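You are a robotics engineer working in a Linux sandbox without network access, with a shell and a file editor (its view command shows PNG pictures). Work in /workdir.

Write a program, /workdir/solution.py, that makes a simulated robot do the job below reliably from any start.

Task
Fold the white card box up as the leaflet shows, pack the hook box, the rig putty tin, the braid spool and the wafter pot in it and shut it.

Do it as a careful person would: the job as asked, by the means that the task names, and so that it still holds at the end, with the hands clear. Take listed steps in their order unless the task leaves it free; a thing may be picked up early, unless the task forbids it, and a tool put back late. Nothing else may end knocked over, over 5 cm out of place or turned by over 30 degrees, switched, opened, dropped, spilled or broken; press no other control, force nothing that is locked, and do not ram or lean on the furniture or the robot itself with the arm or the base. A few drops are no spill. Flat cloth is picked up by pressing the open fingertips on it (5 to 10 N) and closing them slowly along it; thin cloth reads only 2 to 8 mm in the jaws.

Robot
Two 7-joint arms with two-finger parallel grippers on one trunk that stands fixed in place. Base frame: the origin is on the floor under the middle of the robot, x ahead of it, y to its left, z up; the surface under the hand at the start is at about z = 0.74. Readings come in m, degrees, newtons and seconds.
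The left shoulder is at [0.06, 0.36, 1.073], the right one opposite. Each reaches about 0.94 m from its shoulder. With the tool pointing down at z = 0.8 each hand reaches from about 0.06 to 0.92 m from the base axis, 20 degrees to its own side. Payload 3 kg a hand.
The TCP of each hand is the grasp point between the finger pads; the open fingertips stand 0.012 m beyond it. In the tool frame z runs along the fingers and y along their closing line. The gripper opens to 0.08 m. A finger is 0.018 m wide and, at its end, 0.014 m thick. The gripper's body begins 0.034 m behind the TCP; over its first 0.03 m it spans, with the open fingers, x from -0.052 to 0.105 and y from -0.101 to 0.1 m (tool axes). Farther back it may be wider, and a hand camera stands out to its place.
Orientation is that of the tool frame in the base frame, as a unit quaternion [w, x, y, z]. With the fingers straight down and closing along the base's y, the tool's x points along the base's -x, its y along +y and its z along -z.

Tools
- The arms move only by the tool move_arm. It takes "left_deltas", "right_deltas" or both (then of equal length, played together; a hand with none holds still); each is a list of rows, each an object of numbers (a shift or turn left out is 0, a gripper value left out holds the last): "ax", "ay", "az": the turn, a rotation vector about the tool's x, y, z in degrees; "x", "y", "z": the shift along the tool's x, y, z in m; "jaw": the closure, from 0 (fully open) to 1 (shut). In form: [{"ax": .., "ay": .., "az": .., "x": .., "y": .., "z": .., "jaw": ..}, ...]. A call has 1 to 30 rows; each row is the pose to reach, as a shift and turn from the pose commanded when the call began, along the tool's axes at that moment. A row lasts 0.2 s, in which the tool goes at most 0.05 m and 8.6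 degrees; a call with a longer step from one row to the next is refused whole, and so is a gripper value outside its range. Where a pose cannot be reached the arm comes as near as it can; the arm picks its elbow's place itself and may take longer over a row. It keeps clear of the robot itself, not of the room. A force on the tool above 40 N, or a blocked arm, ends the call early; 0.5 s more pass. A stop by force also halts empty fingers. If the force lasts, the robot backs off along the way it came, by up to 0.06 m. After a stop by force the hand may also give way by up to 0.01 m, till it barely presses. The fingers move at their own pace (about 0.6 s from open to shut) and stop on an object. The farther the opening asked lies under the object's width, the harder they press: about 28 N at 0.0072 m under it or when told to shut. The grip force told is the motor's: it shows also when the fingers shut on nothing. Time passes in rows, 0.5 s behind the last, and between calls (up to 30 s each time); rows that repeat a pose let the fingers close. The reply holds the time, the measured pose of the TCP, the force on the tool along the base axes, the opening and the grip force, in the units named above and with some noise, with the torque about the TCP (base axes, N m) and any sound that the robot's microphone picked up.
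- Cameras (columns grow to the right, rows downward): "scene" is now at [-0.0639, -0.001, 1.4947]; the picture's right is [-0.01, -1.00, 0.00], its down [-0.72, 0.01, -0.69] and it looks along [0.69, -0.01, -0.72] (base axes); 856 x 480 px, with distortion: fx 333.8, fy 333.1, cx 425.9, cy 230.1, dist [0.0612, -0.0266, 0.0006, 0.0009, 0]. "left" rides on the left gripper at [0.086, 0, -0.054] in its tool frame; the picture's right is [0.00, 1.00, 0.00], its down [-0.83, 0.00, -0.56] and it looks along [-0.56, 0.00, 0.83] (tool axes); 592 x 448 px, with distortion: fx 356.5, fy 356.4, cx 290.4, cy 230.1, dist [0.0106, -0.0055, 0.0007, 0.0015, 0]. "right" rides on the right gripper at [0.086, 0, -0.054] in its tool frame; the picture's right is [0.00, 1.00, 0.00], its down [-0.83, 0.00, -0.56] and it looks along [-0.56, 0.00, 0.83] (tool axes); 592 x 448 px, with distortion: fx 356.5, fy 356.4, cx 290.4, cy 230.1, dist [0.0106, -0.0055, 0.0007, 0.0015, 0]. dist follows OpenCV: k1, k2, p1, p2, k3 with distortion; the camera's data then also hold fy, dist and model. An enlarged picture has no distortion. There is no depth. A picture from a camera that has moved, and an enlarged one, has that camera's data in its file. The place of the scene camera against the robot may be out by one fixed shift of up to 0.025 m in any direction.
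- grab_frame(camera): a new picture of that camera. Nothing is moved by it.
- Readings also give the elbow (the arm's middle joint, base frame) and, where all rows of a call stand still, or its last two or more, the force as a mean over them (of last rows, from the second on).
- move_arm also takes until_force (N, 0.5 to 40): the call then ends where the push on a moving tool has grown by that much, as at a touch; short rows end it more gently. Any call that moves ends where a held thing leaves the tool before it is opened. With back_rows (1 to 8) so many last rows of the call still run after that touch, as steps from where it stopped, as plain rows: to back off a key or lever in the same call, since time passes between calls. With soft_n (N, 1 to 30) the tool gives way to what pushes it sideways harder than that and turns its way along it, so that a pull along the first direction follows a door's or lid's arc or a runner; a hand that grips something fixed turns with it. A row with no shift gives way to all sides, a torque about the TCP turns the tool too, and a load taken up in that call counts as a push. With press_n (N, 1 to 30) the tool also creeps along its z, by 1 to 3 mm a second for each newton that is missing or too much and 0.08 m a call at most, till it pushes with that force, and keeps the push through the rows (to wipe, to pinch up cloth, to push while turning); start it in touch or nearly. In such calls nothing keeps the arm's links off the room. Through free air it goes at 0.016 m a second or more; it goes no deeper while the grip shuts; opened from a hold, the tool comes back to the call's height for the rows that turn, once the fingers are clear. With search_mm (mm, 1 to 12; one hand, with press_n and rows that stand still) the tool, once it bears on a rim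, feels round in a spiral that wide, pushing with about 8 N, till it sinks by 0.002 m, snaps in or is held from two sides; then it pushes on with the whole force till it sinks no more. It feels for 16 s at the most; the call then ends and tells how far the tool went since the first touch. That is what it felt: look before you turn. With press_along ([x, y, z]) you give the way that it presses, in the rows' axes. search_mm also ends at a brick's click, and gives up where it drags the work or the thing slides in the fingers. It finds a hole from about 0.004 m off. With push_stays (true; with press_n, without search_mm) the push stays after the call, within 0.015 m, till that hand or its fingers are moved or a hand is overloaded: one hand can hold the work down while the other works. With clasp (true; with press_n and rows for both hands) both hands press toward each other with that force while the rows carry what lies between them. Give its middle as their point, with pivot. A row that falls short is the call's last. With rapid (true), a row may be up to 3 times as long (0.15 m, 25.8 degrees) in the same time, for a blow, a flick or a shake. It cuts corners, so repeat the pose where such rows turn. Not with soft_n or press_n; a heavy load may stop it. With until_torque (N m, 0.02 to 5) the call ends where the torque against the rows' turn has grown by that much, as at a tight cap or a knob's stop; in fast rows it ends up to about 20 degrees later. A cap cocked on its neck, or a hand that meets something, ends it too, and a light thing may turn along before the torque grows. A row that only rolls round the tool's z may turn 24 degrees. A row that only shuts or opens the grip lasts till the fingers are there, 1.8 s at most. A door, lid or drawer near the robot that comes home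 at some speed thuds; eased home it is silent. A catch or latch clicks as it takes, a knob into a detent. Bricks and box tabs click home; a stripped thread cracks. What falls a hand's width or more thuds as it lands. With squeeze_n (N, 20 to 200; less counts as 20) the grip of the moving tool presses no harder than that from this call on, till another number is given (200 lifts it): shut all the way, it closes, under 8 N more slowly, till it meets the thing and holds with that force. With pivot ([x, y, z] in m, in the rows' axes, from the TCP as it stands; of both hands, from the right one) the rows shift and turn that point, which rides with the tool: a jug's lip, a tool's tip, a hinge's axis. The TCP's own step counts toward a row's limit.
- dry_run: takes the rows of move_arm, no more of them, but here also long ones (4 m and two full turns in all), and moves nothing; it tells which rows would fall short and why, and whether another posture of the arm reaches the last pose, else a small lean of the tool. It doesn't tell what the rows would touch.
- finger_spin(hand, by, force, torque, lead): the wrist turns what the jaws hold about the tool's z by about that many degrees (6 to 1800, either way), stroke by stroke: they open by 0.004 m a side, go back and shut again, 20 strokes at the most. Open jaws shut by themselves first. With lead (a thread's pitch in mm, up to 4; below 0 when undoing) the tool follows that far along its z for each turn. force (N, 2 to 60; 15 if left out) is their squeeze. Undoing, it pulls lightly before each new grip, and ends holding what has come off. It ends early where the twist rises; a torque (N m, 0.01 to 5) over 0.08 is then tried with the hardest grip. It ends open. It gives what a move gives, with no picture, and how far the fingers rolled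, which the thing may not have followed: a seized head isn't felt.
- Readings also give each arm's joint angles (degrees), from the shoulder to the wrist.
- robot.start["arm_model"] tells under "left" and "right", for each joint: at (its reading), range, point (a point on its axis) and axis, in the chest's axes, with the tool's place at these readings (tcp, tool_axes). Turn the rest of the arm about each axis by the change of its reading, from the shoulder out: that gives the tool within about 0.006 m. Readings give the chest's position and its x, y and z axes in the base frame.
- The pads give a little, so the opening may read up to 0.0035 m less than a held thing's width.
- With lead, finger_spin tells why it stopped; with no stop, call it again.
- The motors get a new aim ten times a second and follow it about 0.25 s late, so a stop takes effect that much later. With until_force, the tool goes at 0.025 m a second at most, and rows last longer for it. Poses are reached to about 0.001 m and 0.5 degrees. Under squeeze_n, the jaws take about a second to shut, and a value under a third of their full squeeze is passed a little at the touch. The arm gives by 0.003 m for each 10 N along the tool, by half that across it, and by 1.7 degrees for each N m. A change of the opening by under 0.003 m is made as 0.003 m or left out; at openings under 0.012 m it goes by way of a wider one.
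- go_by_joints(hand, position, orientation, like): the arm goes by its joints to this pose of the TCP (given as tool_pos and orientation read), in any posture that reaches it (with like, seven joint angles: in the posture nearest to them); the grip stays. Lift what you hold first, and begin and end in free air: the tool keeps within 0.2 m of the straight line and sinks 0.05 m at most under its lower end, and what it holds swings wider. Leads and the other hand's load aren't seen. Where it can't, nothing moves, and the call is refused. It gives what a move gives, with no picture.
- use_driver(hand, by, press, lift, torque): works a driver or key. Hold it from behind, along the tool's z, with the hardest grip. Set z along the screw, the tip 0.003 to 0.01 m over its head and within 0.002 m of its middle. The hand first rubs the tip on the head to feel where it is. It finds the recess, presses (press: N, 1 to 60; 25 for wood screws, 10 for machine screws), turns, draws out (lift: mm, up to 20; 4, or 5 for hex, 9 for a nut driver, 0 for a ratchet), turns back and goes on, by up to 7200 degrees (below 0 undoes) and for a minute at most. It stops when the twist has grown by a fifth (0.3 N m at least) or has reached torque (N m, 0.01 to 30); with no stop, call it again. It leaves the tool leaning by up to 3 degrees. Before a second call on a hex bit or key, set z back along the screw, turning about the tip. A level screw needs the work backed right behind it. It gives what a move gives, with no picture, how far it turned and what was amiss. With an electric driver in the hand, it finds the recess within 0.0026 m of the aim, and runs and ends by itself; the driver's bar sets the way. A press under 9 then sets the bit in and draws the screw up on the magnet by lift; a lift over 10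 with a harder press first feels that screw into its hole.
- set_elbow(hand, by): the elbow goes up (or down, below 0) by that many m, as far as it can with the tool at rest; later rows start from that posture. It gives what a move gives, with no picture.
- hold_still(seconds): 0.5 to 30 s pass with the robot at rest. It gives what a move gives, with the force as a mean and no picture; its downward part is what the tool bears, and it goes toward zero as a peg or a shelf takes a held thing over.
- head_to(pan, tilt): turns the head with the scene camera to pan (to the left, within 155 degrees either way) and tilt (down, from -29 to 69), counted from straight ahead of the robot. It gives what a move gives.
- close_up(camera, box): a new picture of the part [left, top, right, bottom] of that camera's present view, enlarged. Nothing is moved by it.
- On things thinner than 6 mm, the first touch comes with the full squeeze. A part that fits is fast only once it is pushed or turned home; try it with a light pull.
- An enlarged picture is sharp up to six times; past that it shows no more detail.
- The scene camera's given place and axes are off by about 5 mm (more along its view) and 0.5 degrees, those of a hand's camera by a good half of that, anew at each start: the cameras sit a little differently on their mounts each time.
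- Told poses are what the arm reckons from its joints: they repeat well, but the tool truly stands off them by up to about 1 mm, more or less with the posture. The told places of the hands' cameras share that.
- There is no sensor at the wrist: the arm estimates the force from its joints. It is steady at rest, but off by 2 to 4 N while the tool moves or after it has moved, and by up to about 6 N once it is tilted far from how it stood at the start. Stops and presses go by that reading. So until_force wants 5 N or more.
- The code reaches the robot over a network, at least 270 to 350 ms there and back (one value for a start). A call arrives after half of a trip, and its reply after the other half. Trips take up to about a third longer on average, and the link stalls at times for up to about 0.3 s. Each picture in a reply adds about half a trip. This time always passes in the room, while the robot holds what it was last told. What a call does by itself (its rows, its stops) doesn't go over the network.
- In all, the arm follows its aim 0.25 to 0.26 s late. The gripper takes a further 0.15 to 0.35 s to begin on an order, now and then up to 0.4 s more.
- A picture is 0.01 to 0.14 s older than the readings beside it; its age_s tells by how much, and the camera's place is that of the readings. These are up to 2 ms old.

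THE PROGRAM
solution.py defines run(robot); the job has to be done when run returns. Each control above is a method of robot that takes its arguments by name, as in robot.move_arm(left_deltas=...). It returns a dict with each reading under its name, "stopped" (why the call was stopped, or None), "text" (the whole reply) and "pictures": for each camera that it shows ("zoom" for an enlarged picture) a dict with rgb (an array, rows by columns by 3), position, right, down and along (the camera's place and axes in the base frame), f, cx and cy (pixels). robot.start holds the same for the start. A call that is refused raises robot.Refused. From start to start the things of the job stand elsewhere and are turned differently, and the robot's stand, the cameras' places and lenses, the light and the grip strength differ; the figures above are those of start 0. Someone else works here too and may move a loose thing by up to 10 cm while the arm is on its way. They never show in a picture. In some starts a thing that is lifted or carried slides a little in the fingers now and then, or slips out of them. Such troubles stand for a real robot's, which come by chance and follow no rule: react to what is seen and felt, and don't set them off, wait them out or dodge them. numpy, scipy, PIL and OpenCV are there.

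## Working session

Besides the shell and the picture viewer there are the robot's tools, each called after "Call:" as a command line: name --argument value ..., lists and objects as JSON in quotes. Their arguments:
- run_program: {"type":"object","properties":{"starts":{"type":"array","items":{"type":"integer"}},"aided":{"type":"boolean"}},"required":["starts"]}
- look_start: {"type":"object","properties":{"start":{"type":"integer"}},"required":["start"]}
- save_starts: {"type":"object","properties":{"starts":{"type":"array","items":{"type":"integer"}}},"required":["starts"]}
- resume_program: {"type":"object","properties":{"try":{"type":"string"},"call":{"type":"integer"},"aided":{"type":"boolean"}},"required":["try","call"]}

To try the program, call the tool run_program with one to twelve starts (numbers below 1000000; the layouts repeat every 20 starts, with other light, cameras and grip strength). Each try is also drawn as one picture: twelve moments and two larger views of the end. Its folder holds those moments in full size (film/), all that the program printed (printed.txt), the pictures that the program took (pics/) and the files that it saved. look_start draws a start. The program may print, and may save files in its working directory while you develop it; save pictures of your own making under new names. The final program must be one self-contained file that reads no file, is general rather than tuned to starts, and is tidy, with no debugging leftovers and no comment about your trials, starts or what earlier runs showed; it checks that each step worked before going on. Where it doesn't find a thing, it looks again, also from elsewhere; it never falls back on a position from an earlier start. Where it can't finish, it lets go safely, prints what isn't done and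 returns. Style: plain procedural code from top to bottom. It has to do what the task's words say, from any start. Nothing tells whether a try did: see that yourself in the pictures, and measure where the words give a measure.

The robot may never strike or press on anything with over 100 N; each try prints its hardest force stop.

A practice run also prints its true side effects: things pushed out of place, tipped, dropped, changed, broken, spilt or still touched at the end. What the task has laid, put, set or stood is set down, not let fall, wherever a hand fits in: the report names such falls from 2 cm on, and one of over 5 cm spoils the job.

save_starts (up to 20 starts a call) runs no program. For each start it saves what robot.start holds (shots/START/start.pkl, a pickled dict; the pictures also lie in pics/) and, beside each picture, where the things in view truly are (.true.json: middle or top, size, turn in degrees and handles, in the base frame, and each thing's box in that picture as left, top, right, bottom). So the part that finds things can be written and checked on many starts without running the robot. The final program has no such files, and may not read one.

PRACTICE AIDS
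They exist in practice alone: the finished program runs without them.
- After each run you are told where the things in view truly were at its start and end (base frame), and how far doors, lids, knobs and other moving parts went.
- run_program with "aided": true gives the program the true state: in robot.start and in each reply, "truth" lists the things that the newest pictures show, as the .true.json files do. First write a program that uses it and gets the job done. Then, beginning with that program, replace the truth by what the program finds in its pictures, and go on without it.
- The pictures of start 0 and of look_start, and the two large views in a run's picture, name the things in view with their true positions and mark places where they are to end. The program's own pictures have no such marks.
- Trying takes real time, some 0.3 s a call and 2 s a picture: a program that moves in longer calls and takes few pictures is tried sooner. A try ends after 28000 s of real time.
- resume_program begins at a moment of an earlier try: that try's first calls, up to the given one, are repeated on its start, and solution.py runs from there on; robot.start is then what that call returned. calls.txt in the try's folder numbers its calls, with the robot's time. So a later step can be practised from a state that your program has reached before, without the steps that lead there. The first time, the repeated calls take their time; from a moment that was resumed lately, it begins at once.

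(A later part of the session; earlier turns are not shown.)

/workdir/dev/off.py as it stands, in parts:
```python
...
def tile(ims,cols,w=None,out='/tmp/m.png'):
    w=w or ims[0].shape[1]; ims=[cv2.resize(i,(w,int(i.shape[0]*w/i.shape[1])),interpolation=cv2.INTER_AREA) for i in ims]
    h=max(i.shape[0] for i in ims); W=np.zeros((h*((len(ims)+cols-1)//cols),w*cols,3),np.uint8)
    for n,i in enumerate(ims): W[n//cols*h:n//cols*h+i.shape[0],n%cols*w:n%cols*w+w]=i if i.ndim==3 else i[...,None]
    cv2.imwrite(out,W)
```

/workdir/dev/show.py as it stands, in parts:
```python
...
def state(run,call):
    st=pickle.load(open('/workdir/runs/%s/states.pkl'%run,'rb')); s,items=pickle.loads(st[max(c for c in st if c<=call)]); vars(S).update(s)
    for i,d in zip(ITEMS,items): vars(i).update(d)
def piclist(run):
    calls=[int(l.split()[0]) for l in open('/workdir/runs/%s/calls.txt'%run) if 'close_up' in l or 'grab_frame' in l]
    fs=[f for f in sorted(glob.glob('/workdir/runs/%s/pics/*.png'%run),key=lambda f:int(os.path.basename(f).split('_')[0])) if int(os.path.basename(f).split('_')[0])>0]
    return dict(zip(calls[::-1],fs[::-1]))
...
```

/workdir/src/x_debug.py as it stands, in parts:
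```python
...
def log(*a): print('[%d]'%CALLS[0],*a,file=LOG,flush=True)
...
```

```bash
cd /workdir/src; cat e_items.py
```

```text
# ---------------------------------------------------------------- seeing the bench and the items

def learn_wood(view):
    """Notes the table's colour in this camera, from around the flat blank."""
    around = grid(steps(-40, 190, 6), steps(-300, 460, 6)) * [-1, 1, 1]
    pixels = project(view, around @ box_axes(S.place[2]).T + on_table((0, 0, 0)))
    bare = in_view(view, pixels) & (shows_white(view, pixels) == 0)
    S.wood[view.camera] = np.median(sample(view.hue, pixels)[bare], axis=0)


def map_bench(view):
    """Finds the table's near and side edges, and the ground that the leaflet covers."""
    xs, ys = steps(280, 1150, 3), steps(-840, 840, 3)
    pixels = project(view, grid(xs, ys))
    hue = cv2.GaussianBlur(sample(view.hue, pixels), (0, 0), 1) - S.wood['scene']
    card = cv2.dilate(shows_white(view, pixels), np.ones((7, 7))) > 0
    wood = (np.linalg.norm(hue, axis=2) < 0.12) & in_view(view, pixels)
    share = wood[:, abs(ys) < 450].sum(axis=1) / (~card[:, abs(ys) < 450]).sum(axis=1)
    rim = xs[np.argmax(cv2.blur(share, (1, 7)).ravel() > 0.6)]
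    S.edge = rim + 36 * (rim - view.position[0]) / view.position[2]  # the top's near face is wood, too
    across = cv2.blur((wood | card)[(xs > S.edge) & (xs < S.edge + 450)].mean(axis=0), (1, 15)).ravel()
    S.ends = ys[across > 0.6][[0, -1]]

    light = sample(view.light, pixels)
    pale = (hue[..., 1] - hue[..., 0] > 0.15) & (light > np.median(light[wood]) - 0.2) & ~card
    pale &= (xs[:, None] > S.edge + 250) & (ys > S.ends[0] + 30) & (ys < S.ends[1] - 30)
    pale = cv2.morphologyEx(pale.astype(np.uint8), cv2.MORPH_OPEN, np.ones((4, 4)))
    pale = cv2.morphologyEx(pale, cv2.MORPH_CLOSE, np.ones((5, 5)))
    outlines = cv2.findContours(pale, cv2.RETR_EXTERNAL, cv2.CHAIN_APPROX_SIMPLE)[0]
    if not outlines:
        raise Trouble('the leaflet is not in view')
    columns, rows = cv2.convexHull(max(outlines, key=cv2.contourArea))[:, 0].T
    S.leaflet = np.c_[xs[rows], ys[columns]]


def item_colour(view, item, cells):
    """1 where these cells of the table show the item's colour."""
    pixels = project(view, cells)
    hue = sample(view.hue, pixels) - S.wood[view.camera]
    direction = (np.degrees(np.arctan2(hue[..., 1], hue[..., 0])) + 110) % 360 - 110
    on_top = (cells[..., 0] > S.edge - 20) & (cells[..., 1] > S.ends[0] + 10) & (cells[..., 1] < S.ends[1] - 10)
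    return ((np.linalg.norm(hue, axis=2) > item.vivid) & (direction > item.hues[0]) & (direction < item.hues[1])
            & on_top).astype(np.float32)


def brick_outline(item, yaw, foot):
    """What a brick-shaped item with rounded edges covers in a top view, if its foot shows so far aside."""
    corners = np.array([(a * (item.length - 3), b * (item.width - 3)) for a in (-0.5, 0.5) for b in (-0.5, 0.5)])
    corners = corners @ turned(Z, yaw)[:2, :2].T
    points = np.r_[corners + 0.03 * foot, corners + 0.9 * foot][:, ::-1] + 50
    return cv2.fillConvexPoly(np.zeros((101, 101), np.uint8), cv2.convexHull((points * 16).astype(np.int32)), 1, 8, 4)


def locate(view, item, floor):
    """Where an item with its foot at this height shows in the picture: its x and y and its yaw, or None."""
    top = floor + item.height
    cells = grid(steps(S.edge - 20, 1000, 2), steps(*S.ends, 2), top)
    amount = cv2.boxFilter(item_colour(view, item, cells) * in_view(view, project(view, cells)), -1, (31, 31),
                           normalize=False, borderType=cv2.BORDER_CONSTANT) * 4
    if amount.max() < item.least_area:
        return None
    x, y, _ = cells.reshape(-1, 3)[cv2.GaussianBlur(amount, (0, 0), 3).argmax()]
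    around, near = steps(-100, 100, 1), grid(steps(-50, 50, 1), steps(-50, 50, 1))[..., :2]
    cells = grid(x + around, y + around, top)
    if item.label:
        # a round item is found by the rim of its white label
        pixels = project(view, cells)
        image = sample(view.light, pixels)
        image = np.clip((image - cv2.GaussianBlur(image, (0, 0), 2.5)) / 0.15, -0.6, 0.6) * in_view(view, pixels, 8)
        shapes = {0: np.linalg.norm(near, axis=2) < item.label}
    else:
        image = cv2.morphologyEx(item_colour(view, item, cells), cv2.MORPH_CLOSE, np.ones((5, 5)))
        eye = viewpoint(view)[0]
        foot = (eye[:2] - (x, y)) * item.height / (eye[2] - floor)
        shapes = {yaw: brick_outline(item, yaw, foot) for yaw in range(0, 180, 2)}
    best, found = 0.5, None
    for yaw, shape in shapes.items():
        pattern = shape.astype(np.float32)
        pattern = cv2.GaussianBlur(pattern, (0, 0), 1) - cv2.GaussianBlur(pattern, (0, 0), 2 if item.label else 4)
        score = cv2.matchTemplate(image, pattern * 2 / abs(pattern).sum(), cv2.TM_CCORR)
        if score.max() > best:
            best, found = score.max(), (near.reshape(-1, 2)[score.argmax()] + (x, y), yaw)
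    return found


def in_tray(point):
    return (abs(in_box(point)[:2]) < 92).all()


def find_item(view, item):
    """Updates an item's place from the picture, and says whether it was seen."""
    found = locate(view, item, item.place[2])
    if found:
        item.place, item.yaw = np.append(found[0], 0), found[1]
        item.place[2] = 3 * in_tray(item.place)
    return bool(found)


# ---------------------------------------------------------------- keeping track of the scene

def whole_table():
    """A picture of the whole table, with the hands drawn out of the way."""
    move({hand: [(np.array([380, 550 * SIDE[hand], 210]), pointing(V * SIDE[hand]), 80)] for hand in SIDE}, 40)
    view = enlarge(np.array([620, 0, 0]), 1700)
    park()
    return view


def survey():
    """Finds the blank, uses it to learn how the cameras sit, and maps the bench."""
    for tilt in (46, 52, 40):
        S.reply = S.robot.head_to(pan=0, tilt=tilt)
        S.scene = grab('scene')
        wide = whole_table()
        S.place, S.lid_side = np.array([600.0, 0, -90]), -1
        search(wide, [turn + flip for turn in range(-48, 49, 3) for flip in (0, 180)])
        S.lid_side = int(np.sign(S.place[2]))
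        close = enlarge(on_table((0, 70, 0)), 780)
        fit([close], radii=(10, 5, 2))
        if support(close, PANELS, 1.4).mean() > 0.6:
            break
    else:
        raise Trouble('the flat box is not in view')
    S.back, S.front = ('left', 'right')[::S.lid_side]
    seen_at, views = S.place.copy(), []
    for camera, u, v in ((V, 0, 30), (U, 30, 0)):
        travel({S.front: at((u, -130 - v, 190), pointing(camera * [1, -1, 1]), 80),
                S.back: at((u, 240 + v, 190), pointing(camera), 80)}, 190)
        views += [grab(S.front), grab(S.back)]
    park()
    search(views[0], [0])
    fit(views, radii=(14,))
    fit(views, cameras=list(SIDE), radii=(14, 10, 6, 4))
    S.mount['scene'][:3] = close.axes @ np.append(S.place[:2] - seen_at[:2], 0)
    fit(views + [close], cameras=list(S.mount), radii=(8, 4, 2, 2))
    if min(support(view, PANELS, 2.8).mean() for view in views + [close]) < 0.6:
        raise Trouble('the cameras disagree on where the flat box lies')
    for view in views + [wide]:
        learn_wood(view)
    map_bench(wide)
    for item in ITEMS:
        if not find_item(wide, item):
            hunt(item)


def hunt(item):
    """Looks for an item all over the table, in the end with the hands' cameras."""
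    if find_item(whole_table(), item):
        return
    for hand in SIDE:
        mirror = np.array([1, SIDE[hand], 1])
        for x, y, camera in ((600, 330, -U), (700, 420, V), (S.edge + 120, 420, V), (S.edge + 120, 100, V)):
            travel({hand: (np.array([x, y, 300]) * mirror, pointing(camera * mirror), 80)}, 280)
            seen = find_item(grab(hand), item)
            if seen:
                break
        park(hand)
        if seen:
            return
    raise Trouble(f'the {item.name} is nowhere to be seen')


def read_box(guesses):
    """Fits the box to a new picture; returns how well that went, the picture, the place and the folds."""
    view = enlarge(on_table((0, 80, 50)), 780)
    fit([view], radii=(10, 6, 3))
    for ranges in guesses:
        if not S.locked.keys() & ranges:
            scan(view, ranges, 2 * len(ranges))
    loose = [hinge for hinge in PANELS if S.fold[hinge] and hinge not in S.locked
             and len(expected_edges(view, with_offspring(hinge))[0]) > 15]
    for hinge in loose:
        scan(view, {hinge: (S.fold[hinge] - 8, S.fold[hinge] + 8)}, 1)
    fit([view], loose, radii=(4, 3, 2))
    return support(view, PANELS, 1.4).mean(), view, S.place, dict(S.fold)


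def look(*guesses):
    """Updates the box's place and folds, and the loose items near it.

    Each guess gives ranges of angles for hinges that may have moved far."""
    believed, readings = dict(S.fold), [read_box(guesses)]
    while readings[-1][0] < 0.85 and len(readings) < 3:
        S.fold = dict(believed)
        search(enlarge(np.array([620, 0, 0]), 1400), range(-40, 41, 4))
        readings.append(read_box(guesses))
    quality, view, S.place, S.fold = max(readings, key=lambda reading: reading[0])
    if quality < 0.6:
        raise Trouble('the box cannot be made out')
    for item in ITEMS:
        if not item.packed:
            find_item(view, item)
    return view


def confirm(view):
    """Makes sure, with a picture from a hand, that the box is still where it was last seen."""
    if support(view, PANELS, 7).mean() < 0.5:
        raise Trouble('the box is not where it was')


# ---------------------------------------------------------------- handling the items

def tip_at(point, axes, gap=None):
    return point - axes[:, 2] * FINGER_END, axes, gap


def hand_for(item):
    return 'left' if item.place[1] > 0 else 'right'


def radius_of(item):
    return item.width / 2 if item.label else np.hypot(item.width, item.length) / 2


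def to_shoulder(hand, point):
    return (np.array([60, 360 * SIDE[hand], 0]) - point) * [1, 1, 0]


def hand_room(point, axes):
    """How far a hand with its fingertips at this point stays from the leaflet and the standing box."""
    obstacles = [S.leaflet]
    if S.fold['side', -1] > 30:
        box = np.array([on_table((u, v, 0))[:2] for u, v in ((100, -95), (100, 330), (-100, 330), (-100, -95))])
        if cv2.pointPolygonTest(box.astype(np.float32), tuple(point[:2]), False) < 0:
            obstacles.append(box)
    body = np.array([(x, y, -60) for x, y in ((108, 20), (108, -20), (33, 102), (33, -102), (-33, 102),
                                              (-33, -102), (-55, 0))]) @ axes.T + point
    return min(-cv2.pointPolygonTest(obstacle.astype(np.float32), tuple(corner[:2]), True)
               for obstacle in obstacles for corner in body)


def finger_room(item, axes, gap):
    """How far the open fingers stay from the other items and, in the box, from its walls."""
    corners = [item.place + axes @ (x, y * (gap / 2 + FINGER_THICK), 0)
               for x in (-FINGER_HALF, FINGER_HALF) for y in (-1, 1)]
    rooms = [np.linalg.norm(corner - other.place) - radius_of(other)
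             for corner in corners for other in ITEMS if other is not item]
    if item.place[2]:
        rooms += [min((93, 83) - abs(in_box(corner)[:2])) for corner in corners]
    return min(rooms)


def plan_grip(item):
    """The best way to take an item: the hand, its axes and gap, the width it holds and whether that can be packed."""
    hand = hand_for(item)
    back = to_shoulder(hand, item.place)
    too_far = max(np.linalg.norm(back) - 775, 0)
    grips = []
    for turn in range(0, 360, 15 if item.label else 90):
        camera = np.array([*cos_sin(item.yaw + turn), 0])
        width = item.width if item.label or turn % 180 == 0 else item.length
        gap = min(width + 10, 80) if item.place[2] else 80
        lean = np.degrees(np.arcsin(np.clip(too_far / (230 * camera @ unit(back) + 1e-6), -1, 1)))
        axes = pointing(camera, np.clip(lean, -35, 15))
        room = min(hand_room(item.place, axes), finger_room(item, axes, gap) + 10)
        cost = (10 * max(20 - room, 0) + 0.3 * abs(wrist_turn(hand, axes) * SIDE[hand] - 100) + 2 * abs(lean)
                + 150 * (width > item.width) + 300 * (not -35 <= lean <= 15))
        grips.append(SimpleNamespace(hand=hand, axes=axes, gap=gap, width=width, cost=cost,
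                                     packable=width == item.width and abs(lean) < 3))
    return min(grips, key=lambda grip: grip.cost)


def stays_put(item, hand, tolerance):
    """Looks at an item from a hand above it, and says whether it is still where it was thought to be."""
    before = item.place
    if not find_item(grab(hand), item):
        park(hand)
        hunt(item)
        return False
    return np.linalg.norm(item.place - before) < tolerance


def pick_up(item):
    """Takes an item, with looks at it on the way down, and returns the grip."""
    for _ in range(6):
        grip = plan_grip(item)
        hand = grip.hand
        travel({hand: tip_at(item.place + 85 * Z, grip.axes, grip.gap)}, S.overhead)
        if stays_put(item, hand, 12):
            rough, grip = grip, plan_grip(item)
            if grip.hand == hand and grip.axes[:, 0] @ rough.axes[:, 0] > 0.85:
                go(hand, [tip_at(item.place + (item.height + 8) * Z, grip.axes, grip.gap)], 15)
                aim = item.place
                if stays_put(item, hand, 7):
                    break
        if hand_for(item) != hand:
            park(hand)
    else:
        raise Trouble(f'the {item.name} does not stay put')
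    go(hand, [tip_at(aim + 7 * Z, grip.axes)], 5, until_force=14)
    set_gap(hand, 0)
    check_hold(grip)
    return grip


def check_hold(grip):
    if not grip.width - 6 < opening(grip.hand) < grip.width + 4:
        raise Trouble('the item is not properly in the jaws')


def set_down(item, grip, point):
    """Lowers the held item onto a point below it, lets go and says whether it then stands there."""
    hand, axes = grip.hand, S.aim[grip.hand][1]
    check_hold(grip)
    go(hand, [tip_at(point + 22 * Z, axes)], 10)
    go(hand, [tip_at(point + 7 * Z, axes)] * 2, 3)
    set_gap(hand, min(opening(hand) + 7, 80))
    go(hand, [shifted(hand, 70 * Z)], 10)
    item.place = point
    return find_item(grab(hand), item) and np.linalg.norm(item.place - point) < 20


def work_place(y=0, inset=97):
    """The box's place square to the robot, so far in from the table's edge and toward the front hand."""
    return np.array([S.edge + inset, -y * S.lid_side, 90 * S.lid_side])


def in_the_way(point, radius):
    """Whether a thing here would meet the box on its way to the work place, or the hands that fold it."""
    front_end = -110 if S.fold['inner'] > 45 else -220
    areas = [(work_place(), 185, -265, 405)]
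    areas += [(place, 162, front_end, 375) for place in np.linspace(S.place, work_place(), 12)]
    for place, half, low, high in areas:
        u, v, _ = box_axes(place[2]).T @ (point - np.append(place[:2], 0))
        if abs(u) < half + radius and low - radius < v < high + radius:
            return True
    return False


def free_spot(item, hand, axes):
    """The nearest place on the table where an item is out of the way and easy to take again."""
    spots = grid(steps(S.edge + 65, 820, 15), steps(S.ends[0] + 55, S.ends[1] - 55, 15)).reshape(-1, 3)
    for spot in sorted(spots, key=lambda spot: np.linalg.norm(spot - item.place)):
        if (spot[1] * SIDE[hand] > 100 and 350 < np.linalg.norm(to_shoulder(hand, spot)) < 740
                and all(np.linalg.norm(spot - other.place) > 105 for other in ITEMS if other is not item)
                and cv2.pointPolygonTest(S.leaflet.astype(np.float32), tuple(spot[:2]), True) < -125
                and not in_the_way(spot, radius_of(item) + 18)
                and all(hand_room(point, axes) > min(10, hand_room(item.place, axes) - 1)
                        for point in np.linspace(item.place, spot, 8))):
            return spot
    raise Trouble(f'there is no free place for the {item.name}')


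def put_aside(item, grip):
    spot = free_spot(item, grip.hand, grip.axes)
    height = 75 if item.place[2] else 42
    travel({grip.hand: tip_at(spot + height * Z, grip.axes)}, height)
    set_down(item, grip, spot)


def clear_way():
    """Puts aside every item that lies where the box is going to be folded."""
    for _ in range(8):
        blocking = [item for item in ITEMS if not item.packed and in_the_way(item.place, radius_of(item))]
        if not blocking:
            return
        item = max(blocking, key=lambda item: abs(item.place[1]))
        try:
            put_aside(item, pick_up(item))
        except Trouble as trouble:
            back_off(trouble)
        park()
        look()
    raise Trouble('the bench could not be cleared')


def put_in(item):
    """Takes an item to its place in the box; one that lies awkwardly is only put down handier."""
    grip = pick_up(item)
    if not grip.packable:
        put_aside(item, grip)
        return
    hand, v = grip.hand, in_box(item.place)[1]
    level = pointing(V * SIDE[hand] * S.lid_side)
    if v > 120:
        # round the far side of the raised lid, so that nothing is carried above it
        way = [(-160, max(v, 400) if v > 330 else v, 135)] + [(-160, 280, 135)] * bool(v > 280) + [(-160, 130, 85)]
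        travel({hand: at(way[0], level)}, 135)
        go(hand, [at(point, level) for point in way[1:] + [(*item.slot, 72)]])
    else:
        travel({hand: at((*item.slot, 72), level)}, 72)
    view = grab(hand)
    confirm(view)
    found = locate(view, item, 65)
    slid = np.clip(in_box(np.append(found[0], 0))[1] - item.slot[1], -15, 15) if found else 0
    item.packed = set_down(item, grip, on_table((item.slot[0], item.slot[1] - slid, 3)))


def back_off(trouble):
    """After trouble: sets down what is held, lets go and draws the hands back along their fingers."""
    print('Trying again:', trouble)
    for hand in SIDE:
        try:
            if S.reply[hand + '_gripper_force'] > 10 and opening(hand) > 30:
                go(hand, [shifted(hand, (5 + FINGER_END - S.aim[hand][0][2]) * Z)], 5, until_force=7)
        except Trouble:
            pass
        try:
            if S.aim[hand][0][2] < 140 or opening(hand) < 14:
                set_gap(hand, min(max(opening(hand) + 10, 24), 80))
                go(hand, [shifted(hand, -40 * S.aim[hand][1][:, 2])], 10)
        except Trouble as further:
            print('While backing off:', further)
```

```bash
cd /workdir/src; cat f_fold.py g_run.py x_debug.py
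```

```text
# ---------------------------------------------------------------- moving the box

def glide(grips, goal, step):
    """Moves hands that are fixed to the box, given as {hand: (point, axes)}, till it is at the goal."""
    ways = {hand: [] for hand in grips}
    distance = np.linalg.norm((goal - S.place) * [1, 1, 4])
    for S.place in [*np.linspace(S.place, goal, int(distance / step) + 3)[1:], goal, goal]:
        for hand, (point, axes) in grips.items():
            ways[hand].append(at(point, axes))
    move(ways)


def drag(goal):
    """Slides the box with fingertips pressed on both its flat ends."""
    grips = {S.front: (np.array([0, -150, -2]), pointing(-V)), S.back: (np.array([0, 240, -2]), pointing(V))}
    travel({hand: at(point + 95 * Z, axes, 30) for hand, (point, axes) in grips.items()})
    confirm(grab(S.front))
    for height, step in ((12, 20), (0, 3)):
        move({hand: [at(point + height * Z, axes)] for hand, (point, axes) in grips.items()}, step)
    glide(grips, goal, 10)
    move({hand: [shifted(hand, 20 * Z)] for hand in grips})


def tow(goal):
    """Slides the box by its far side wall."""
    point, axes = np.array([-97, -20, 32]), pointing(-V, 12)
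    travel({S.front: at(point + 75 * Z, axes, 44)})
    confirm(grab(S.front))
    go(S.front, [at(point + 35 * Z, axes)], 15)
    go(S.front, [at(point, axes)], 8)
    set_gap(S.front, 0)
    glide({S.front: (point, axes)}, goal, 15)
    set_gap(S.front, 40)
    go(S.front, [shifted(S.front, 45 * Z)])


def lid_angle():
    return S.fold['back'] + S.fold['lid']


def bring(goal):
    for _ in range(7):
        if (abs(goal - S.place) < (10, 18, 3.5)).all() or lid_angle() > 60:
            return
        (tow if S.fold['front'] > 20 else drag)(goal)
        park()
        look()
    raise Trouble('the box does not slide to its place')


# ---------------------------------------------------------------- bending a flat panel up

def low_corner(axes, outward=None, gap=14):
    """The fingertips' lowest edge; with a panel's outward direction, where they touch that panel."""
    x = -FINGER_HALF * np.sign(np.round(axes[2, 0], 2))
    y = 0 if outward is None else -(FINGER_THICK + gap / 2) * np.sign(axes[:, 1] @ outward)
    return np.array([x, y, FINGER_END])


def hold_down(hand, spot, camera, depth=8, lean=0, gap=80):
    """Pins a flat part of the box to the table with both fingertips."""
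    axes, point = pointing(camera, lean), np.append(spot, 3)
    touch = low_corner(axes)
    travel({hand: at(point + 95 * Z, axes, gap, touch)})
    confirm(grab(hand))
    go(hand, [at(point + 10 * Z, axes, None, touch)], 15)
    # the arm yields outward under load, so the aim goes toward the shoulder as well as down
    inward = box_axes(S.place[2]).T @ unit(to_shoulder(hand, on_table(point)))
    go(hand, [at(p, axes, None, touch) for p in (point, point + depth * (0.4 * inward - Z))], 3)


def crack(hand, hinge, outward, length, axes):
    """Raises a flat panel enough to get a finger under it, by pushing on its cut edge and lifting."""
    touch, hinge, grip = low_corner(axes, outward), np.append(hinge, 0), 7

    def pose(reach, height, gap=None):
        return at(hinge + outward * reach + Z * height, axes, gap, touch)

    travel({hand: pose(length + 7, 6, 14)}, 90)
    for first, last, low in ((0, 30, -0.5), (6, 54, 1.5)):
        c0, s0 = cos_sin(first)
        if first == 0:
            way = [pose(length + 5, z) for z in (3, 1.8, 0.9, 0.2, low)]
            way += [pose(length - push, low) for push in np.arange(-3.7, grip, 1.3)]
        else:
            way = [pose(length * c0 - push, low) for push in (-8, -4, 0, grip / 2)]
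        for angle in steps(first, last, 6):
            c, s = cos_sin(angle)
            way.append(pose(length * c - grip + 0.05 * angle, length * (s - s0) + low))
        go(hand, way + [pose(length * c, length * (s - s0) - 5), pose(length + 8, 4)], 12)


def crease(hand, hinge, outward, length, axes, peak, spread=14):
    """Bends a raised panel over to the peak angle and holds it there, so that it stays about half as far.

    The jaws open to the spread on the way, which keeps the hand's body away from the other hand."""
    def pose(angle, under=True):
        gap = np.interp(angle, (40, 90), (14, spread)) if under else spread
        c, s = cos_sin(angle)
        reach = length - 8 - 5 * min(angle / 45, 1)
        point = np.append(hinge, 1.5) + outward * (reach * c + 1.5 * s) + Z * (reach * s - 1.5 * c * (angle > 90))
        return at(point, axes, gap, low_corner(axes, outward, gap))

    outside = at(np.append(hinge, 5) + outward * (length + 12), axes, 14, low_corner(axes, outward))
    if S.aim[hand][0][2] > 100:
        travel({hand: outside}, 90)
    go(hand, [outside])
    go(hand, [pose(angle) for angle in steps(0, peak, 5)], 6)
    wait(6)
    go(hand, [pose(angle, False) for angle in steps(peak, 0.4 * peak, 5)], 6)


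def stronger(hinge, peak, wanted, limit):
    """The angle to bend a crease to: the usual one at first, then as its rest angle asks for."""
    if hinge in S.peak and S.fold[hinge] > 0.4 * S.peak[hinge]:
        peak = S.peak[hinge] * wanted / S.fold[hinge]
    S.peak[hinge] = min(peak, limit)
    return S.peak[hinge]


# ---------------------------------------------------------------- the leaflet's steps

def raise_side(s):
    side, axes = ('side', s), pointing(-V, 15)
    hold_down(S.back, (-35 * s, 70), -U * s, depth=9, lean=0 if s > 0 else -8)
    if S.fold[side] < 20:
        crack(S.front, (96.5 * s, -10), U * s, 53, axes)
    crease(S.front, (92.5 * s, -75), U * s, 53, axes, stronger(side, 160, 88, 172))
    S.fold[side] = 87


def turn_ears(part):
    """Pinches both ears of one end in turn and swings them in."""
    end, hand, other = (-1, S.front, S.back) if part == 'front ear' else (1, S.back, S.front)
    hold_down(other, (0, 200 if end < 0 else -150), -V * end)
    for s in (1, -1):
        ear = (part, s)
        if S.fold[ear] > 76:
            continue

        def pose(angle, gap=None, out=0):
            c, sine = cos_sin(angle)
            along = V * end * c - U * s * sine
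            return at(np.array([(97.5 + out) * s, 88.2 * end, 30]) + 44 * along, pointing(along), gap)

        first, peak = max(S.fold[ear], 0), stronger(ear, 146, 86, 160)
        travel({hand: pose(first, 40, 4)}, 80)
        go(hand, [pose(first, 0, 2)] + [pose(first, 0)] * 4)
        go(hand, [pose(angle) for angle in steps(first, peak, 7.5)])
        wait(5)
        go(hand, [pose(angle) for angle in steps(peak, 0.6 * peak, 7.5)])
        set_gap(hand, 30)
        go(hand, [shifted(hand, 45 * Z)])
        S.fold[ear] = 85


def raise_front():
    """Lifts the front wall, still in line with its inner wall, by the tabs' edge and creases it."""
    axes, length = pointing(U), 112

    def pose(v, z, gap=None):
        return at((0, v - 91.5, z), axes, gap, low_corner(axes, -V))

    hold_down(S.back, (0, 35), V, lean=15)
    travel({S.front: pose(-length - 7, 6, 14)})
    if S.fold['front'] < 12:
        go(S.front, [pose(-length - 5, -0.5)], 1.3)
        for push in (2, 3.5, 5, 6.5, 8, 9.5):
            go(S.front, [pose(push - length, -0.5)], 1.3)
            if force(S.front) @ box_axes(S.place[2])[:, 1] < -10.5:
                break
        go(S.front, [pose(push + 3 * s - length * c, length * s - 0.5) for c, s in map(cos_sin, range(3, 46, 3))], 7)
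        wait(3)
        go(S.front, [pose(-90, 55), pose(-120, 20)], 8)
    arc = [pose(-108 * c, 95 * s) for c, s in map(cos_sin, steps(12, 88, 11))]
    go(S.front, arc, 6)
    wait(5)
    go(S.front, arc[:2:-1] + [pose(-110, 70)], 12)
    S.fold.update({'front': 45, 'top': 3})


def roll_over():
    """Rolls the inner wall over the front ears and ends with the jaws astride both walls."""
    axes = pointing(U)

    def pose(v, z, gap=None):
        return at((0, v - 91.5, z), axes, gap, low_corner(axes, -V, 52))

    hold_down(S.back, (0, 200), V)
    travel({S.front: pose(-118, 40, 52)}, 130)
    first = np.clip(S.fold['front'] - 15, 20, 45)
    go(S.front, [pose(-101 * c - 1.5 * s, 1.5 + 101 * s - 1.5 * c) for c, s in map(cos_sin, steps(first, 90, 5))], 8)
    go(S.front, [pose(np.interp(angle, (25, 65), (1.8, -3)) + 48 * s - 1.5 * c, 54.5 + 48 * c + 1.5 * s)
                 for angle in range(5, 91, 5) for c, s in [cos_sin(angle)]], 3)
    go(S.front, [pose(17.2 + 27.8 * c + 1.5 * s + angle / 30, 54.5 - 27.8 * s + 1.5 * c)
                 for angle in range(5, 71, 5) for c, s in [cos_sin(angle)]], 1.2)
    go(S.front, [at((0, v, z), axes, gap) for v, z, gap in np.linspace((-93.5, 28, 48), (-79.5, 17, 29), 6)], 2)
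    go(S.back, [shifted(S.back, 30 * Z)])
    click_tabs()


def click_tabs():
    """Squeezes the two front walls together and presses the tabs into their slots with the palm."""
    def astride(z, gap):
        try:
            go(S.front, [at((0, -86, z), pointing(U), gap)] * 4, 3)
        except Trouble:
            pass  # the wall gives way between the fingers, which can end a move early

    S.clicks = 0
    for snug, low in ((8.5, 2), (8, 0.5), (9, -1), (7.5, -1), (8.5, -3), (7, -3), (9.5, -4)):
        for _ in range(6):
            astride(17, 0)
            closed = opening(S.front)
            astride(17, max(closed + 5, 16))
            if closed < 10:
                break
        # the jaws only just close on the walls, so that these can slide down between them
        for z, gap in ((17, snug), (low, snug), (low + 1, 16), (17, 16)):
            astride(z, gap)
        if S.clicks:
            S.locked = {'front': 89.5, 'top': 85, 'inner': 94.5}
            S.locked.update({(part, s): 89.5 for part in ('side', 'front ear') for s in (1, -1)})
            S.fold.update(S.locked)
            break
    set_gap(S.front, 30)
    go(S.front, [shifted(S.front, 60 * Z)])


def raise_wing(s):
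    wing, axes = ('wing', s), pointing(V, 18)
    hold_down(S.front, (-5 * s, 185), -V, depth=11, lean=20, gap=66)
    if S.fold[wing] < 20:
        crack(S.back, (91.9 * s, 255), U * s, 46, axes)
    crease(S.back, (89 * s, 260), U * s, 46, axes, stronger(wing, 162, 94, 174), spread=70)
    S.fold[wing] = 94


def raise_flap():
    """The flap is left well short of square: its spring against the front wall keeps the lid shut."""
    axes = pointing(-U, 15)
    hold_down(S.front, (0, 195), -V, depth=11, lean=20)
    if S.fold['flap'] < 20:
        crack(S.back, (-38, 317.5), V, 45, axes)
    crease(S.back, (-38, 315), V, 45, axes, stronger('flap', 108, 62, 135))
    S.fold['flap'] = 62


def press_front_wall(lean):
    """Pins the box by the top of its front wall, with the hand leaning away from the lid."""
    axes, point = pointing(-V, lean), np.array([0, -90, 56])
    touch = low_corner(axes)
    travel({S.front: at(point + 60 * Z, axes, 40, touch)})
    confirm(grab(S.front))
    go(S.front, [at(point + 12 * Z, axes, None, touch)], 12)
    go(S.front, [at(point + height * Z, axes, None, touch) for height in (2, -4)], 3)


def raise_back():
    """Pinches the flap and swings the lid and the back wall up as one."""
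    flap = S.fold['flap'] + 4
    level = pointing(U, 90 - flap, toward=V)

    def pose(angle, gap=None, off=21, short=0):
        turn = turned(U, angle)
        point = np.array([0, 91.5, 1.5]) + turn @ (V * (226 - short) - level[:, 2] * (off - FINGER_END))
        return at(point, turn @ level, gap)

    first = S.fold['back']
    press_front_wall(30)
    travel({S.back: pose(first, 40, 72)}, S.overhead)
    go(S.back, [pose(first, off=33)], 8)
    set_gap(S.back, 0)
    S.overhead = 260
    go(S.back, [pose(angle, off=33, short=min(angle / 10, 1)) for angle in steps(first, 85, 3)])
    wait(4)
    go(S.back, [pose(angle, off=33) for angle in steps(85, 34, 5)])
    set_gap(S.back, 40)
    go(S.back, [pose(34, off=82)])
    go(S.front, [shifted(S.front, 40 * Z)])
    S.fold['back'] = 31


def lid_point(angle, reach=None, off=0):
    """A point on the outside of the lid, so far from its hinge and off its face.

    The angle is that of the lid to the table: the back wall comes up first, then the lid turns on it."""
    reach = reach or np.interp(angle, (45, 100, 135), (158, 150, 66))
    (c, s), (back_c, back_s) = cos_sin(angle), cos_sin(min(angle, 90))
    return np.array([0, 91.5 + 53.1 * back_c + reach * c + (1.5 + off) * s,
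                     1.5 + 53.1 * back_s + reach * s - (1.5 + off) * c])


def behind_lid(angle, reach=None, off=0):
    """The pose of the open hand with a fingertip at that point.

    In the end the other finger comes down behind the back wall and keeps the box from sliding."""
    point, (c, s) = lid_point(angle, reach, off), cos_sin(angle)
    lean = min(np.interp(angle, (15, 35), (35, 45)), np.degrees(np.arccos(np.clip((93.5 - point[1]) / 80, -1, 1))))
    axes = pointing(U, lean, toward=V)
    touch = min(((0, -y * np.sign(axes[1, 1]), FINGER_END) for y in (40, 40 + FINGER_THICK)),
                key=lambda corner: (0, s, -c) @ axes @ corner)
    return at(point, axes, 80, touch)


def shut_lid():
    """Swings the lid over with one hand while the other pushes the flap in behind the front wall."""
    def swing(last, step):
        nonlocal angle
        if angle < last:
            go(S.back, [behind_lid(between) for between in steps(angle, last, step)])
            angle = last

    def before_flap(v, z):
        return at((0, v, z), pointing(-V, 20), 50, (-FINGER_HALF, 0, FINGER_END))

    lid_axes, lid_origin = frames()['lid']
    angle = max(a for a in range(14, 170) if a == 14 or (lid_origin - on_table(lid_point(a))) @ lid_axes[:, 2] > 35)
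    away, tuck = box_axes(S.place[2]) @ (0, -30, 12), lid_angle() < 155
    if lid_angle() < 125:
        press_front_wall(40)
    elif tuck:
        travel({S.front: before_flap(-170, 74)}, S.overhead)
    travel({S.back: behind_lid(angle, 215 if angle < 100 else None)}, S.overhead)
    go(S.back, [behind_lid(angle)], 10)
    swing(139, 3)
    if tuck:
        go(S.front, [shifted(S.front, away), before_flap(-160, 74)])
        swing(160, 2)
        go(S.front, [before_flap(v, z) for v, z in ((-110, 73), (-100, 72), (-90, 68), (-83, 67), (-77, 67))], 3)
        swing(170, 1)
        go(S.front, [shifted(S.front, away)], 5)
    swing(180, 1)
    go(S.back, [behind_lid(180, off=-off) for off in (1, 2, 3, 3, 3)])
    wait(3)
    go(S.back, [behind_lid(180, off=off) for off in (0, 4, 8, 12, 20, 40, 60)])
    S.fold.update({'back': 89, 'lid': 92, 'flap': 87})


# ---------------------------------------------------------------- the job

def carry_out(what, place, action, wanted, *guesses):
    """Does one step with the box at this place, till its hinges are seen at no less than the wanted angles."""
    for _ in range(5):
        try:
            clear_way()
            bring(place)
            action()
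        except Trouble as trouble:
            back_off(trouble)
        park()
        look(*guesses)
        if all(S.fold[hinge] >= angle for hinge, angle in wanted.items()):
            return
    raise Trouble(f'could not {what}')


def fold_box():
    middle, aside = work_place(), work_place(140)
    for s in (1, -1):
        carry_out('raise a side', middle, lambda: raise_side(s), {('side', s): 79},
                  {('side', s): (0, 126), ('front ear', s): (-36, 6), ('back ear', s): (-36, 6)})
    for part in ('front ear', 'back ear'):
        carry_out(f'turn the {part}s in', middle, lambda: turn_ears(part), {(part, 1): 76, (part, -1): 76},
                  {(part, 1): (-40, 125)}, {(part, -1): (-40, 125)})
    carry_out('raise the front wall', middle, raise_front, {'front': 30}, {'front': (0, 80)})
    carry_out('lock the front wall', middle, roll_over, {'inner': 90}, {'front': (20, 90)})
    for s in (1, -1):
        carry_out('raise a wing', aside, lambda: raise_wing(s), {('wing', s): 88}, {('wing', s): (0, 130)})
    carry_out('raise the flap', aside, raise_flap, {'flap': 54}, {'flap': (0, 110)})
    carry_out('raise the back wall', work_place(0, 120), raise_back, {'back': 22}, {'back': (0, 90), 'lid': (-8, 16)})


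def pack_items():
    for item in ITEMS:
        for _ in range(6):
            try:
                bring(work_place(0, 120))
                put_in(item)
            except Trouble as trouble:
                back_off(trouble)
            park()
            look()
            if item.packed:
                break
        else:
            raise Trouble(f'could not pack the {item.name}')


def shut_box():
    carry_out('shut the lid', work_place(0, 120), shut_lid, {'back': 85, 'lid': 87},
              {'back': (17, 89), 'lid': (-4, 92)})


def run(robot):
    S.robot, S.reply, S.clicks, S.overhead = robot, robot.start, 0, 148
    S.aim = {hand: measured(hand) for hand in SIDE}
    S.mount = {camera: np.zeros(6) for camera in ('scene', *SIDE)}
    S.fold, S.locked, S.peak, S.wood = dict.fromkeys(PANELS, 0), {}, {}, {}
    for item in ITEMS:
        item.place, item.packed = np.zeros(3), False
    stages = [('finding the things', survey), ('folding the box', fold_box),
              ('packing the items', pack_items), ('shutting the lid', shut_box)]
    try:
        park()
        while stages:
            stages[0][1]()
            stages.pop(0)
        print('The box is folded, packed and shut.')
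    except (Trouble, robot.Refused) as trouble:
        print(f'Not done: {", ".join(name for name, _ in stages)} ({trouble}).')
        back_off(trouble)
        park()




# ======== development only
import pickle,time as _t
np.set_printoptions(precision=1,suppress=True,linewidth=200)
LOG=open('log.txt','w'); TR={}; NOW={}; CALLS=[0]; POS={}; JOINTS=False; RESUME=None
def log(*a): print('[%d]'%CALLS[0],*a,file=LOG,flush=True)
def short(n): return n[:4] if isinstance(n,str) else ''.join(w[0] for w in n[0].split())+'+-'[n[1]<0]
def truth_name(n):
    if isinstance(n,str): return dict(front='front wall',top='wall top',inner='inner wall',back='back wall',lid='lid',flap='lid flap').get(n)
    return ('right ' if n[1]*-S.lid_side>0 else 'left ')+n[0].replace('wing','lid wing')
LAST={}
def angles(every=False):
    o=[]
    for n in PANELS:
        if truth_name(n) in NOW:
            a=NOW[truth_name(n)]['now']
            if abs(a-LAST.get(n,0))>1.4 or every and abs(a)>.9: o.append('%s=%.0f'%(short(n),a)); LAST[n]=a
    return ' '.join(o)
def boxerr():
    if 'white card box' not in NOW: return ''
    b=NOW['white card box']; d=in_box(np.array(b['centre'])*1000)[:2]; a=(b['yaw']+90-S.place[2]+180)%360-180
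    return 'box[%.0f %.0f %.0f]'%(*d,a) if abs(d).max()>2.5 or abs(a)>1.2 else ''
STATES={}
def note():
    STATES[CALLS[0]]=pickle.dumps(({k:v for k,v in vars(S).items() if k not in('robot','reply','scene')},[vars(i) for i in ITEMS]))
def dump(): pickle.dump(STATES,open('states.pkl','wb'))
def tipf(h):
    p,R,_=measured(h); return '%s %s F%s o%.0f'%('FL'[h==getattr(S,'back','')],in_box(p+R[:,2]*12).round(0),(box_axes(S.place[2]).T@force(h)).round(0),opening(h))
class Spy:
    def __init__(s,r): s.r=r; s.start=r.start; s.Refused=r.Refused
    def __getattr__(s,n):
        def f(**k):
            r=getattr(s.r,n)(**k)
            if n!='dry_run': CALLS[0]+=1
            if 'truth' in r: NOW.clear(); NOW.update({t['name'].replace('white card box ',''):t for t in r['truth']}); TR.update(NOW)
            if 'truth' in r:
                for nm in ['white card box']+[i.name for i in ITEMS]:
                    if nm in NOW:
                        p=np.array(NOW[nm]['centre'])*1000
                        if nm in POS and np.linalg.norm(p-POS[nm])>6 and not {'glide','set_down','put_in','put_aside'}&set(caller()): log('MOVED',nm,(p-POS[nm]).round(0),'in',n,caller()[:3])
                        POS[nm]=p
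            if n=='go_by_joints' and JOINTS: log('joints',k['hand'],np.array(S.reply[k['hand']+'_joint angles']))
            for l in r['text'].split('\n'):
                if l.startswith(('heard','stopped')) or 'short' in l: log('TEXT',l[:110])
            return r
        return f
import sys as _sys
def caller():
    f=_sys._getframe(2); o=[]
    while f and f.f_code.co_name!='run': 
        if f.f_code.co_name not in('go','move','<lambda>','fold_box','carry_out','w','_move'): o.append(f.f_code.co_name)
        f=f.f_back
    return o
_move0=move
def move(ways,step=30,**k):
    try: _move0(ways,step,**k)
    finally:
        c=caller(); note()
        if hasattr(S,'back') and not {'park','travel','whole_table'}&set(c): log(' ','<'.join(c[:2]),*[tipf(h) for h in(S.front,S.back) if h in ways or S.aim[h][0][2]<80],boxerr(),angles())
_look0=look
def look(*g):
    v=_look0(*g); e=''
    if 'white card box' in NOW:
        b=NOW['white card box']; e=np.r_[S.place[:2]-np.array(b['centre'][:2])*1000,(S.place[2]-b['yaw']-90+180)%360-180]
    log('LOOK t=%.0f'%S.reply['time'],S.place,'err',e,'sup %.2f'%support(v,PANELS,1.4).mean(),' '.join('%s=%.0f'%(short(n),a)+('(%.0f!)'%NOW[truth_name(n)]['now'] if truth_name(n) in NOW and abs(NOW[truth_name(n)]['now']-a)>(7 if n in('top','inner') else 3.5) else '') for n,a in S.fold.items() if n not in S.locked and (a or truth_name(n) in NOW and abs(NOW[truth_name(n)]['now'])>3)))
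    note(); dump()
    return v
_conf0=confirm
def confirm(v):
    s=support(v,PANELS,7); log('confirm',v.camera,len(s),'%.2f'%s.mean(),caller()[0]); _conf0(v)
_loc0=locate
def locate(view,item,floor):
    r=_loc0(view,item,floor); c=[x for x in caller() if x!='find_item']; t=NOW.get(item.name)
    if c[0]!='look': log('item',c[0],view.camera,item.name,r and (r[0],r[1]),'err',(r[0]-np.array(t['centre'][:2])*1000 if r else t['centre'],'dz %.0f'%(t['centre'][2]*1000-740-item.height/2-floor),'' if item.label or not r else 'yaw %.0f'%((r[1]-t['yaw'])%180-90)) if t else '')
    return r
_back0=back_off
def back_off(t): log('TROUBLE',str(t)[:80]); _back0(t)
_run0=run
def run(robot):
    t=_t.process_time()
    try:
        if RESUME:
            import base64; CALLS[0]=RESUME[0]; st,items=pickle.loads(base64.b64decode(RESUME[1])); vars(S).update(st)
            for i,d in zip(ITEMS,items): vars(i).update(d)
            S.robot=Spy(robot); S.reply=robot.start; S.scene=grab('scene'); main()
        else: _run0(Spy(robot))
    finally: dump(); log('END cpu %.0f'%(_t.process_time()-t))
```

```bash
cd /workdir; ls; ls runs | tail -5; cat dev/show.py; cat dev/lg.sh; cat src/ed.py src/res.py
```

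```text
dev
pics
runs
shots
solution.py
src
start0
069_start0
070_start0
070_start4
071_start0
072_start4
# show.py run call...: draws the model of the last state up to that call on that call's picture
exec(open('/workdir/dev/off.py').read())
def state(run,call):
    st=pickle.load(open('/workdir/runs/%s/states.pkl'%run,'rb')); s,items=pickle.loads(st[max(c for c in st if c<=call)]); vars(S).update(s)
    for i,d in zip(ITEMS,items): vars(i).update(d)
def piclist(run):
    calls=[int(l.split()[0]) for l in open('/workdir/runs/%s/calls.txt'%run) if 'close_up' in l or 'grab_frame' in l]
    fs=[f for f in sorted(glob.glob('/workdir/runs/%s/pics/*.png'%run),key=lambda f:int(os.path.basename(f).split('_')[0])) if int(os.path.basename(f).split('_')[0])>0]
    return dict(zip(calls[::-1],fs[::-1]))
def pic(run,call): return load(piclist(run)[call])
if __name__=='__main__':
    ims=[]
    for c in sys.argv[1:]:
        if 'start' in c: run=c; continue
        state(run,int(c)); ims.append(draw(pic(run,int(c)),1))
    tile(ims,min(3,len(ims)) if len(ims)!=4 else 2,530 if len(ims)>4 or len(ims)==3 else 800)
#!/bin/bash
# summary of a run's log
for d in /workdir/runs/$1*; do echo "== $d"; grep -E "TROUBLE|TEXT|MOVED|!|END|None" $d/log.txt | grep -v "click, click" | cut -c1-${2:-170}; grep confirm $d/log.txt | awk '$5<0.66{printf "%s %s %s %s; ",$1,$4,$5,$6}END{print ""}'; grep LOOK $d/log.txt | grep -oE "^\[[0-9]+\]|sup [0-9.]+" | paste - - | awk '$3<0.9{printf "%s %s; ",$1,$3}END{print ""}'; done
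import re
def sub(f,a,b,n=1):
    s=open(f).read(); assert s.count(a)>=1,(f,a); open(f,'w').write(s.replace(a,b) if n==0 else s.replace(a,b,n))
def body(f,name,new):
    s=open(f).read(); i=s.index('def '+name+'('); m=re.search(r'\n\n\n(?=\S)',s[i:]); j=i+m.start() if m else len(s.rstrip())
    open(f,'w').write(s[:i]+new.strip('\n')+s[j:] if new.strip() else s[:i]+s[j+3:])
# res.py run call script.py : solution.py that resumes with the state at that call
import sys,pickle,base64,os,glob
run,call=sys.argv[1],int(sys.argv[2]); d='/workdir/runs/%s/'%run
if os.path.exists(d+'states.pkl'):
    st=pickle.load(open(d+'states.pkl','rb')); k=max(c for c in st if c<=call); b=st[k]
else:
    k=max(int(f[-7:-4]) for f in glob.glob(d+"state_*.pkl") if int(f[-7:-4])<=call); b=pickle.dumps(pickle.load(open(d+"state_%03d.pkl"%k,'rb'))[:2])
print('state of call',k)
src=''.join(open('/workdir/src/'+f+'.py').read() for f in 'a_head b_move c_model d_see e_items f_fold g_run x_debug'.split())
src+='\nRESUME=(%d,%r)\n'%(call,base64.b64encode(b).decode())+sys.stdin.read()
compile(src,'s','exec'); open('/workdir/solution.py','w').write(src)
```

```bash
cd /workdir; cat dev/off.py; cat > /tmp/t1.py <<'E'
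exec(open('/workdir/dev/show.py').read().split("if __name__")[0])
ims=[]
for run in ('070_start0','070_start4'):
    L=[l for l in open('/workdir/runs/%s/log.txt'%run) if 'item put_in' in l]
    for l in L:
        print(l.strip()); c=int(l[1:l.index(']')]); state(run,c); ims.append(cv2.imread(piclist(run)[c]))
tile(ims,4,400)
E
python3 /tmp/t1.py
```

```text
import json,glob,pickle,time,sys,os
SRC='/workdir/src/'
for f in ('a_head','b_move','c_model','d_see','e_items','f_fold','g_run'):
    if os.path.exists(SRC+f+'.py'): exec(compile(open(SRC+f+'.py').read(),SRC+f+'.py','exec'))
np.set_printoptions(precision=2,suppress=True,linewidth=170)
def load(f,camera=None):
    c=json.load(open(f[:-4]+'.json')); c['rgb']=cv2.imread(f)[:,:,::-1]
    k=f[:-4].split('_')[-1]; v=as_view(camera or ('scene' if k=='zoom' else k),c); v.rgb=c['rgb']; v.file=f; v.raw=c
    if 'dist' in c: v.rgb=cv2.undistort(np.ascontiguousarray(c['rgb']),v.lens,np.array(c['dist']))
    return v
def reset():
    S.fold={n:0. for n in PANELS}; S.mount={c:np.zeros(6) for c in('scene','left','right')}; S.lid_side=-1; S.place=np.array([600.,0,-90])
def draw(v,k=1):
    im=cv2.resize(np.ascontiguousarray(v.rgb[:,:,::-1]),None,fx=k,fy=k,interpolation=cv2.INTER_CUBIC)
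    _,p,n=expected_edges(v,PANELS); s=support(v,PANELS)
    for (x,y),g in zip(p,s): cv2.circle(im,(int(((x+.5)*k-.5)*16),int(((y+.5)*k-.5)*16)),14,(0,255,0) if g>.5 else (0,0,255),-1,cv2.LINE_AA,4)
    return im
def tile(ims,cols,w=None,out='/tmp/m.png'):
    w=w or ims[0].shape[1]; ims=[cv2.resize(i,(w,int(i.shape[0]*w/i.shape[1])),interpolation=cv2.INTER_AREA) for i in ims]
    h=max(i.shape[0] for i in ims); W=np.zeros((h*((len(ims)+cols-1)//cols),w*cols,3),np.uint8)
    for n,i in enumerate(ims): W[n//cols*h:n//cols*h+i.shape[0],n%cols*w:n%cols*w+w]=i if i.ndim==3 else i[...,None]
    cv2.imwrite(out,W)
[296] item put_in right hook box (array([452.5, -51.5]), 90) err (array([-1.5, -9.5]), 'dz 0', 'yaw 1')
[315] item put_in right rig putty tin (array([452.5,  39.4]), 92) err (array([-1.5,  2.4]), 'dz 0', 'yaw 2')
[333] item put_in left braid spool (array([523.3,  36.4]), 0) err (array([-1.7,  0.4]), 'dz 0', '')
[351] item put_in left wafter pot (array([525.3, -37.5]), 0) err (array([-1.7,  2.5]), 'dz 0', '')
[327] item put_in right hook box (array([457.5,  28.4]), 90) err (array([  0.5, -11.6]), 'dz -1', 'yaw 0')
[345] item put_in right rig putty tin (array([457.5, -40.5]), 92) err (array([-0.5, -1.5]), 'dz 0', 'yaw 2')
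[393] item put_in left braid spool (array([527.3, -40.5]), 0) err (array([-0.7, -3.5]), 'dz 0', '')
[412] item put_in left wafter pot (array([529.3,  36.4]), 0) err (array([-0.7, -3.6]), 'dz 0', '')
```

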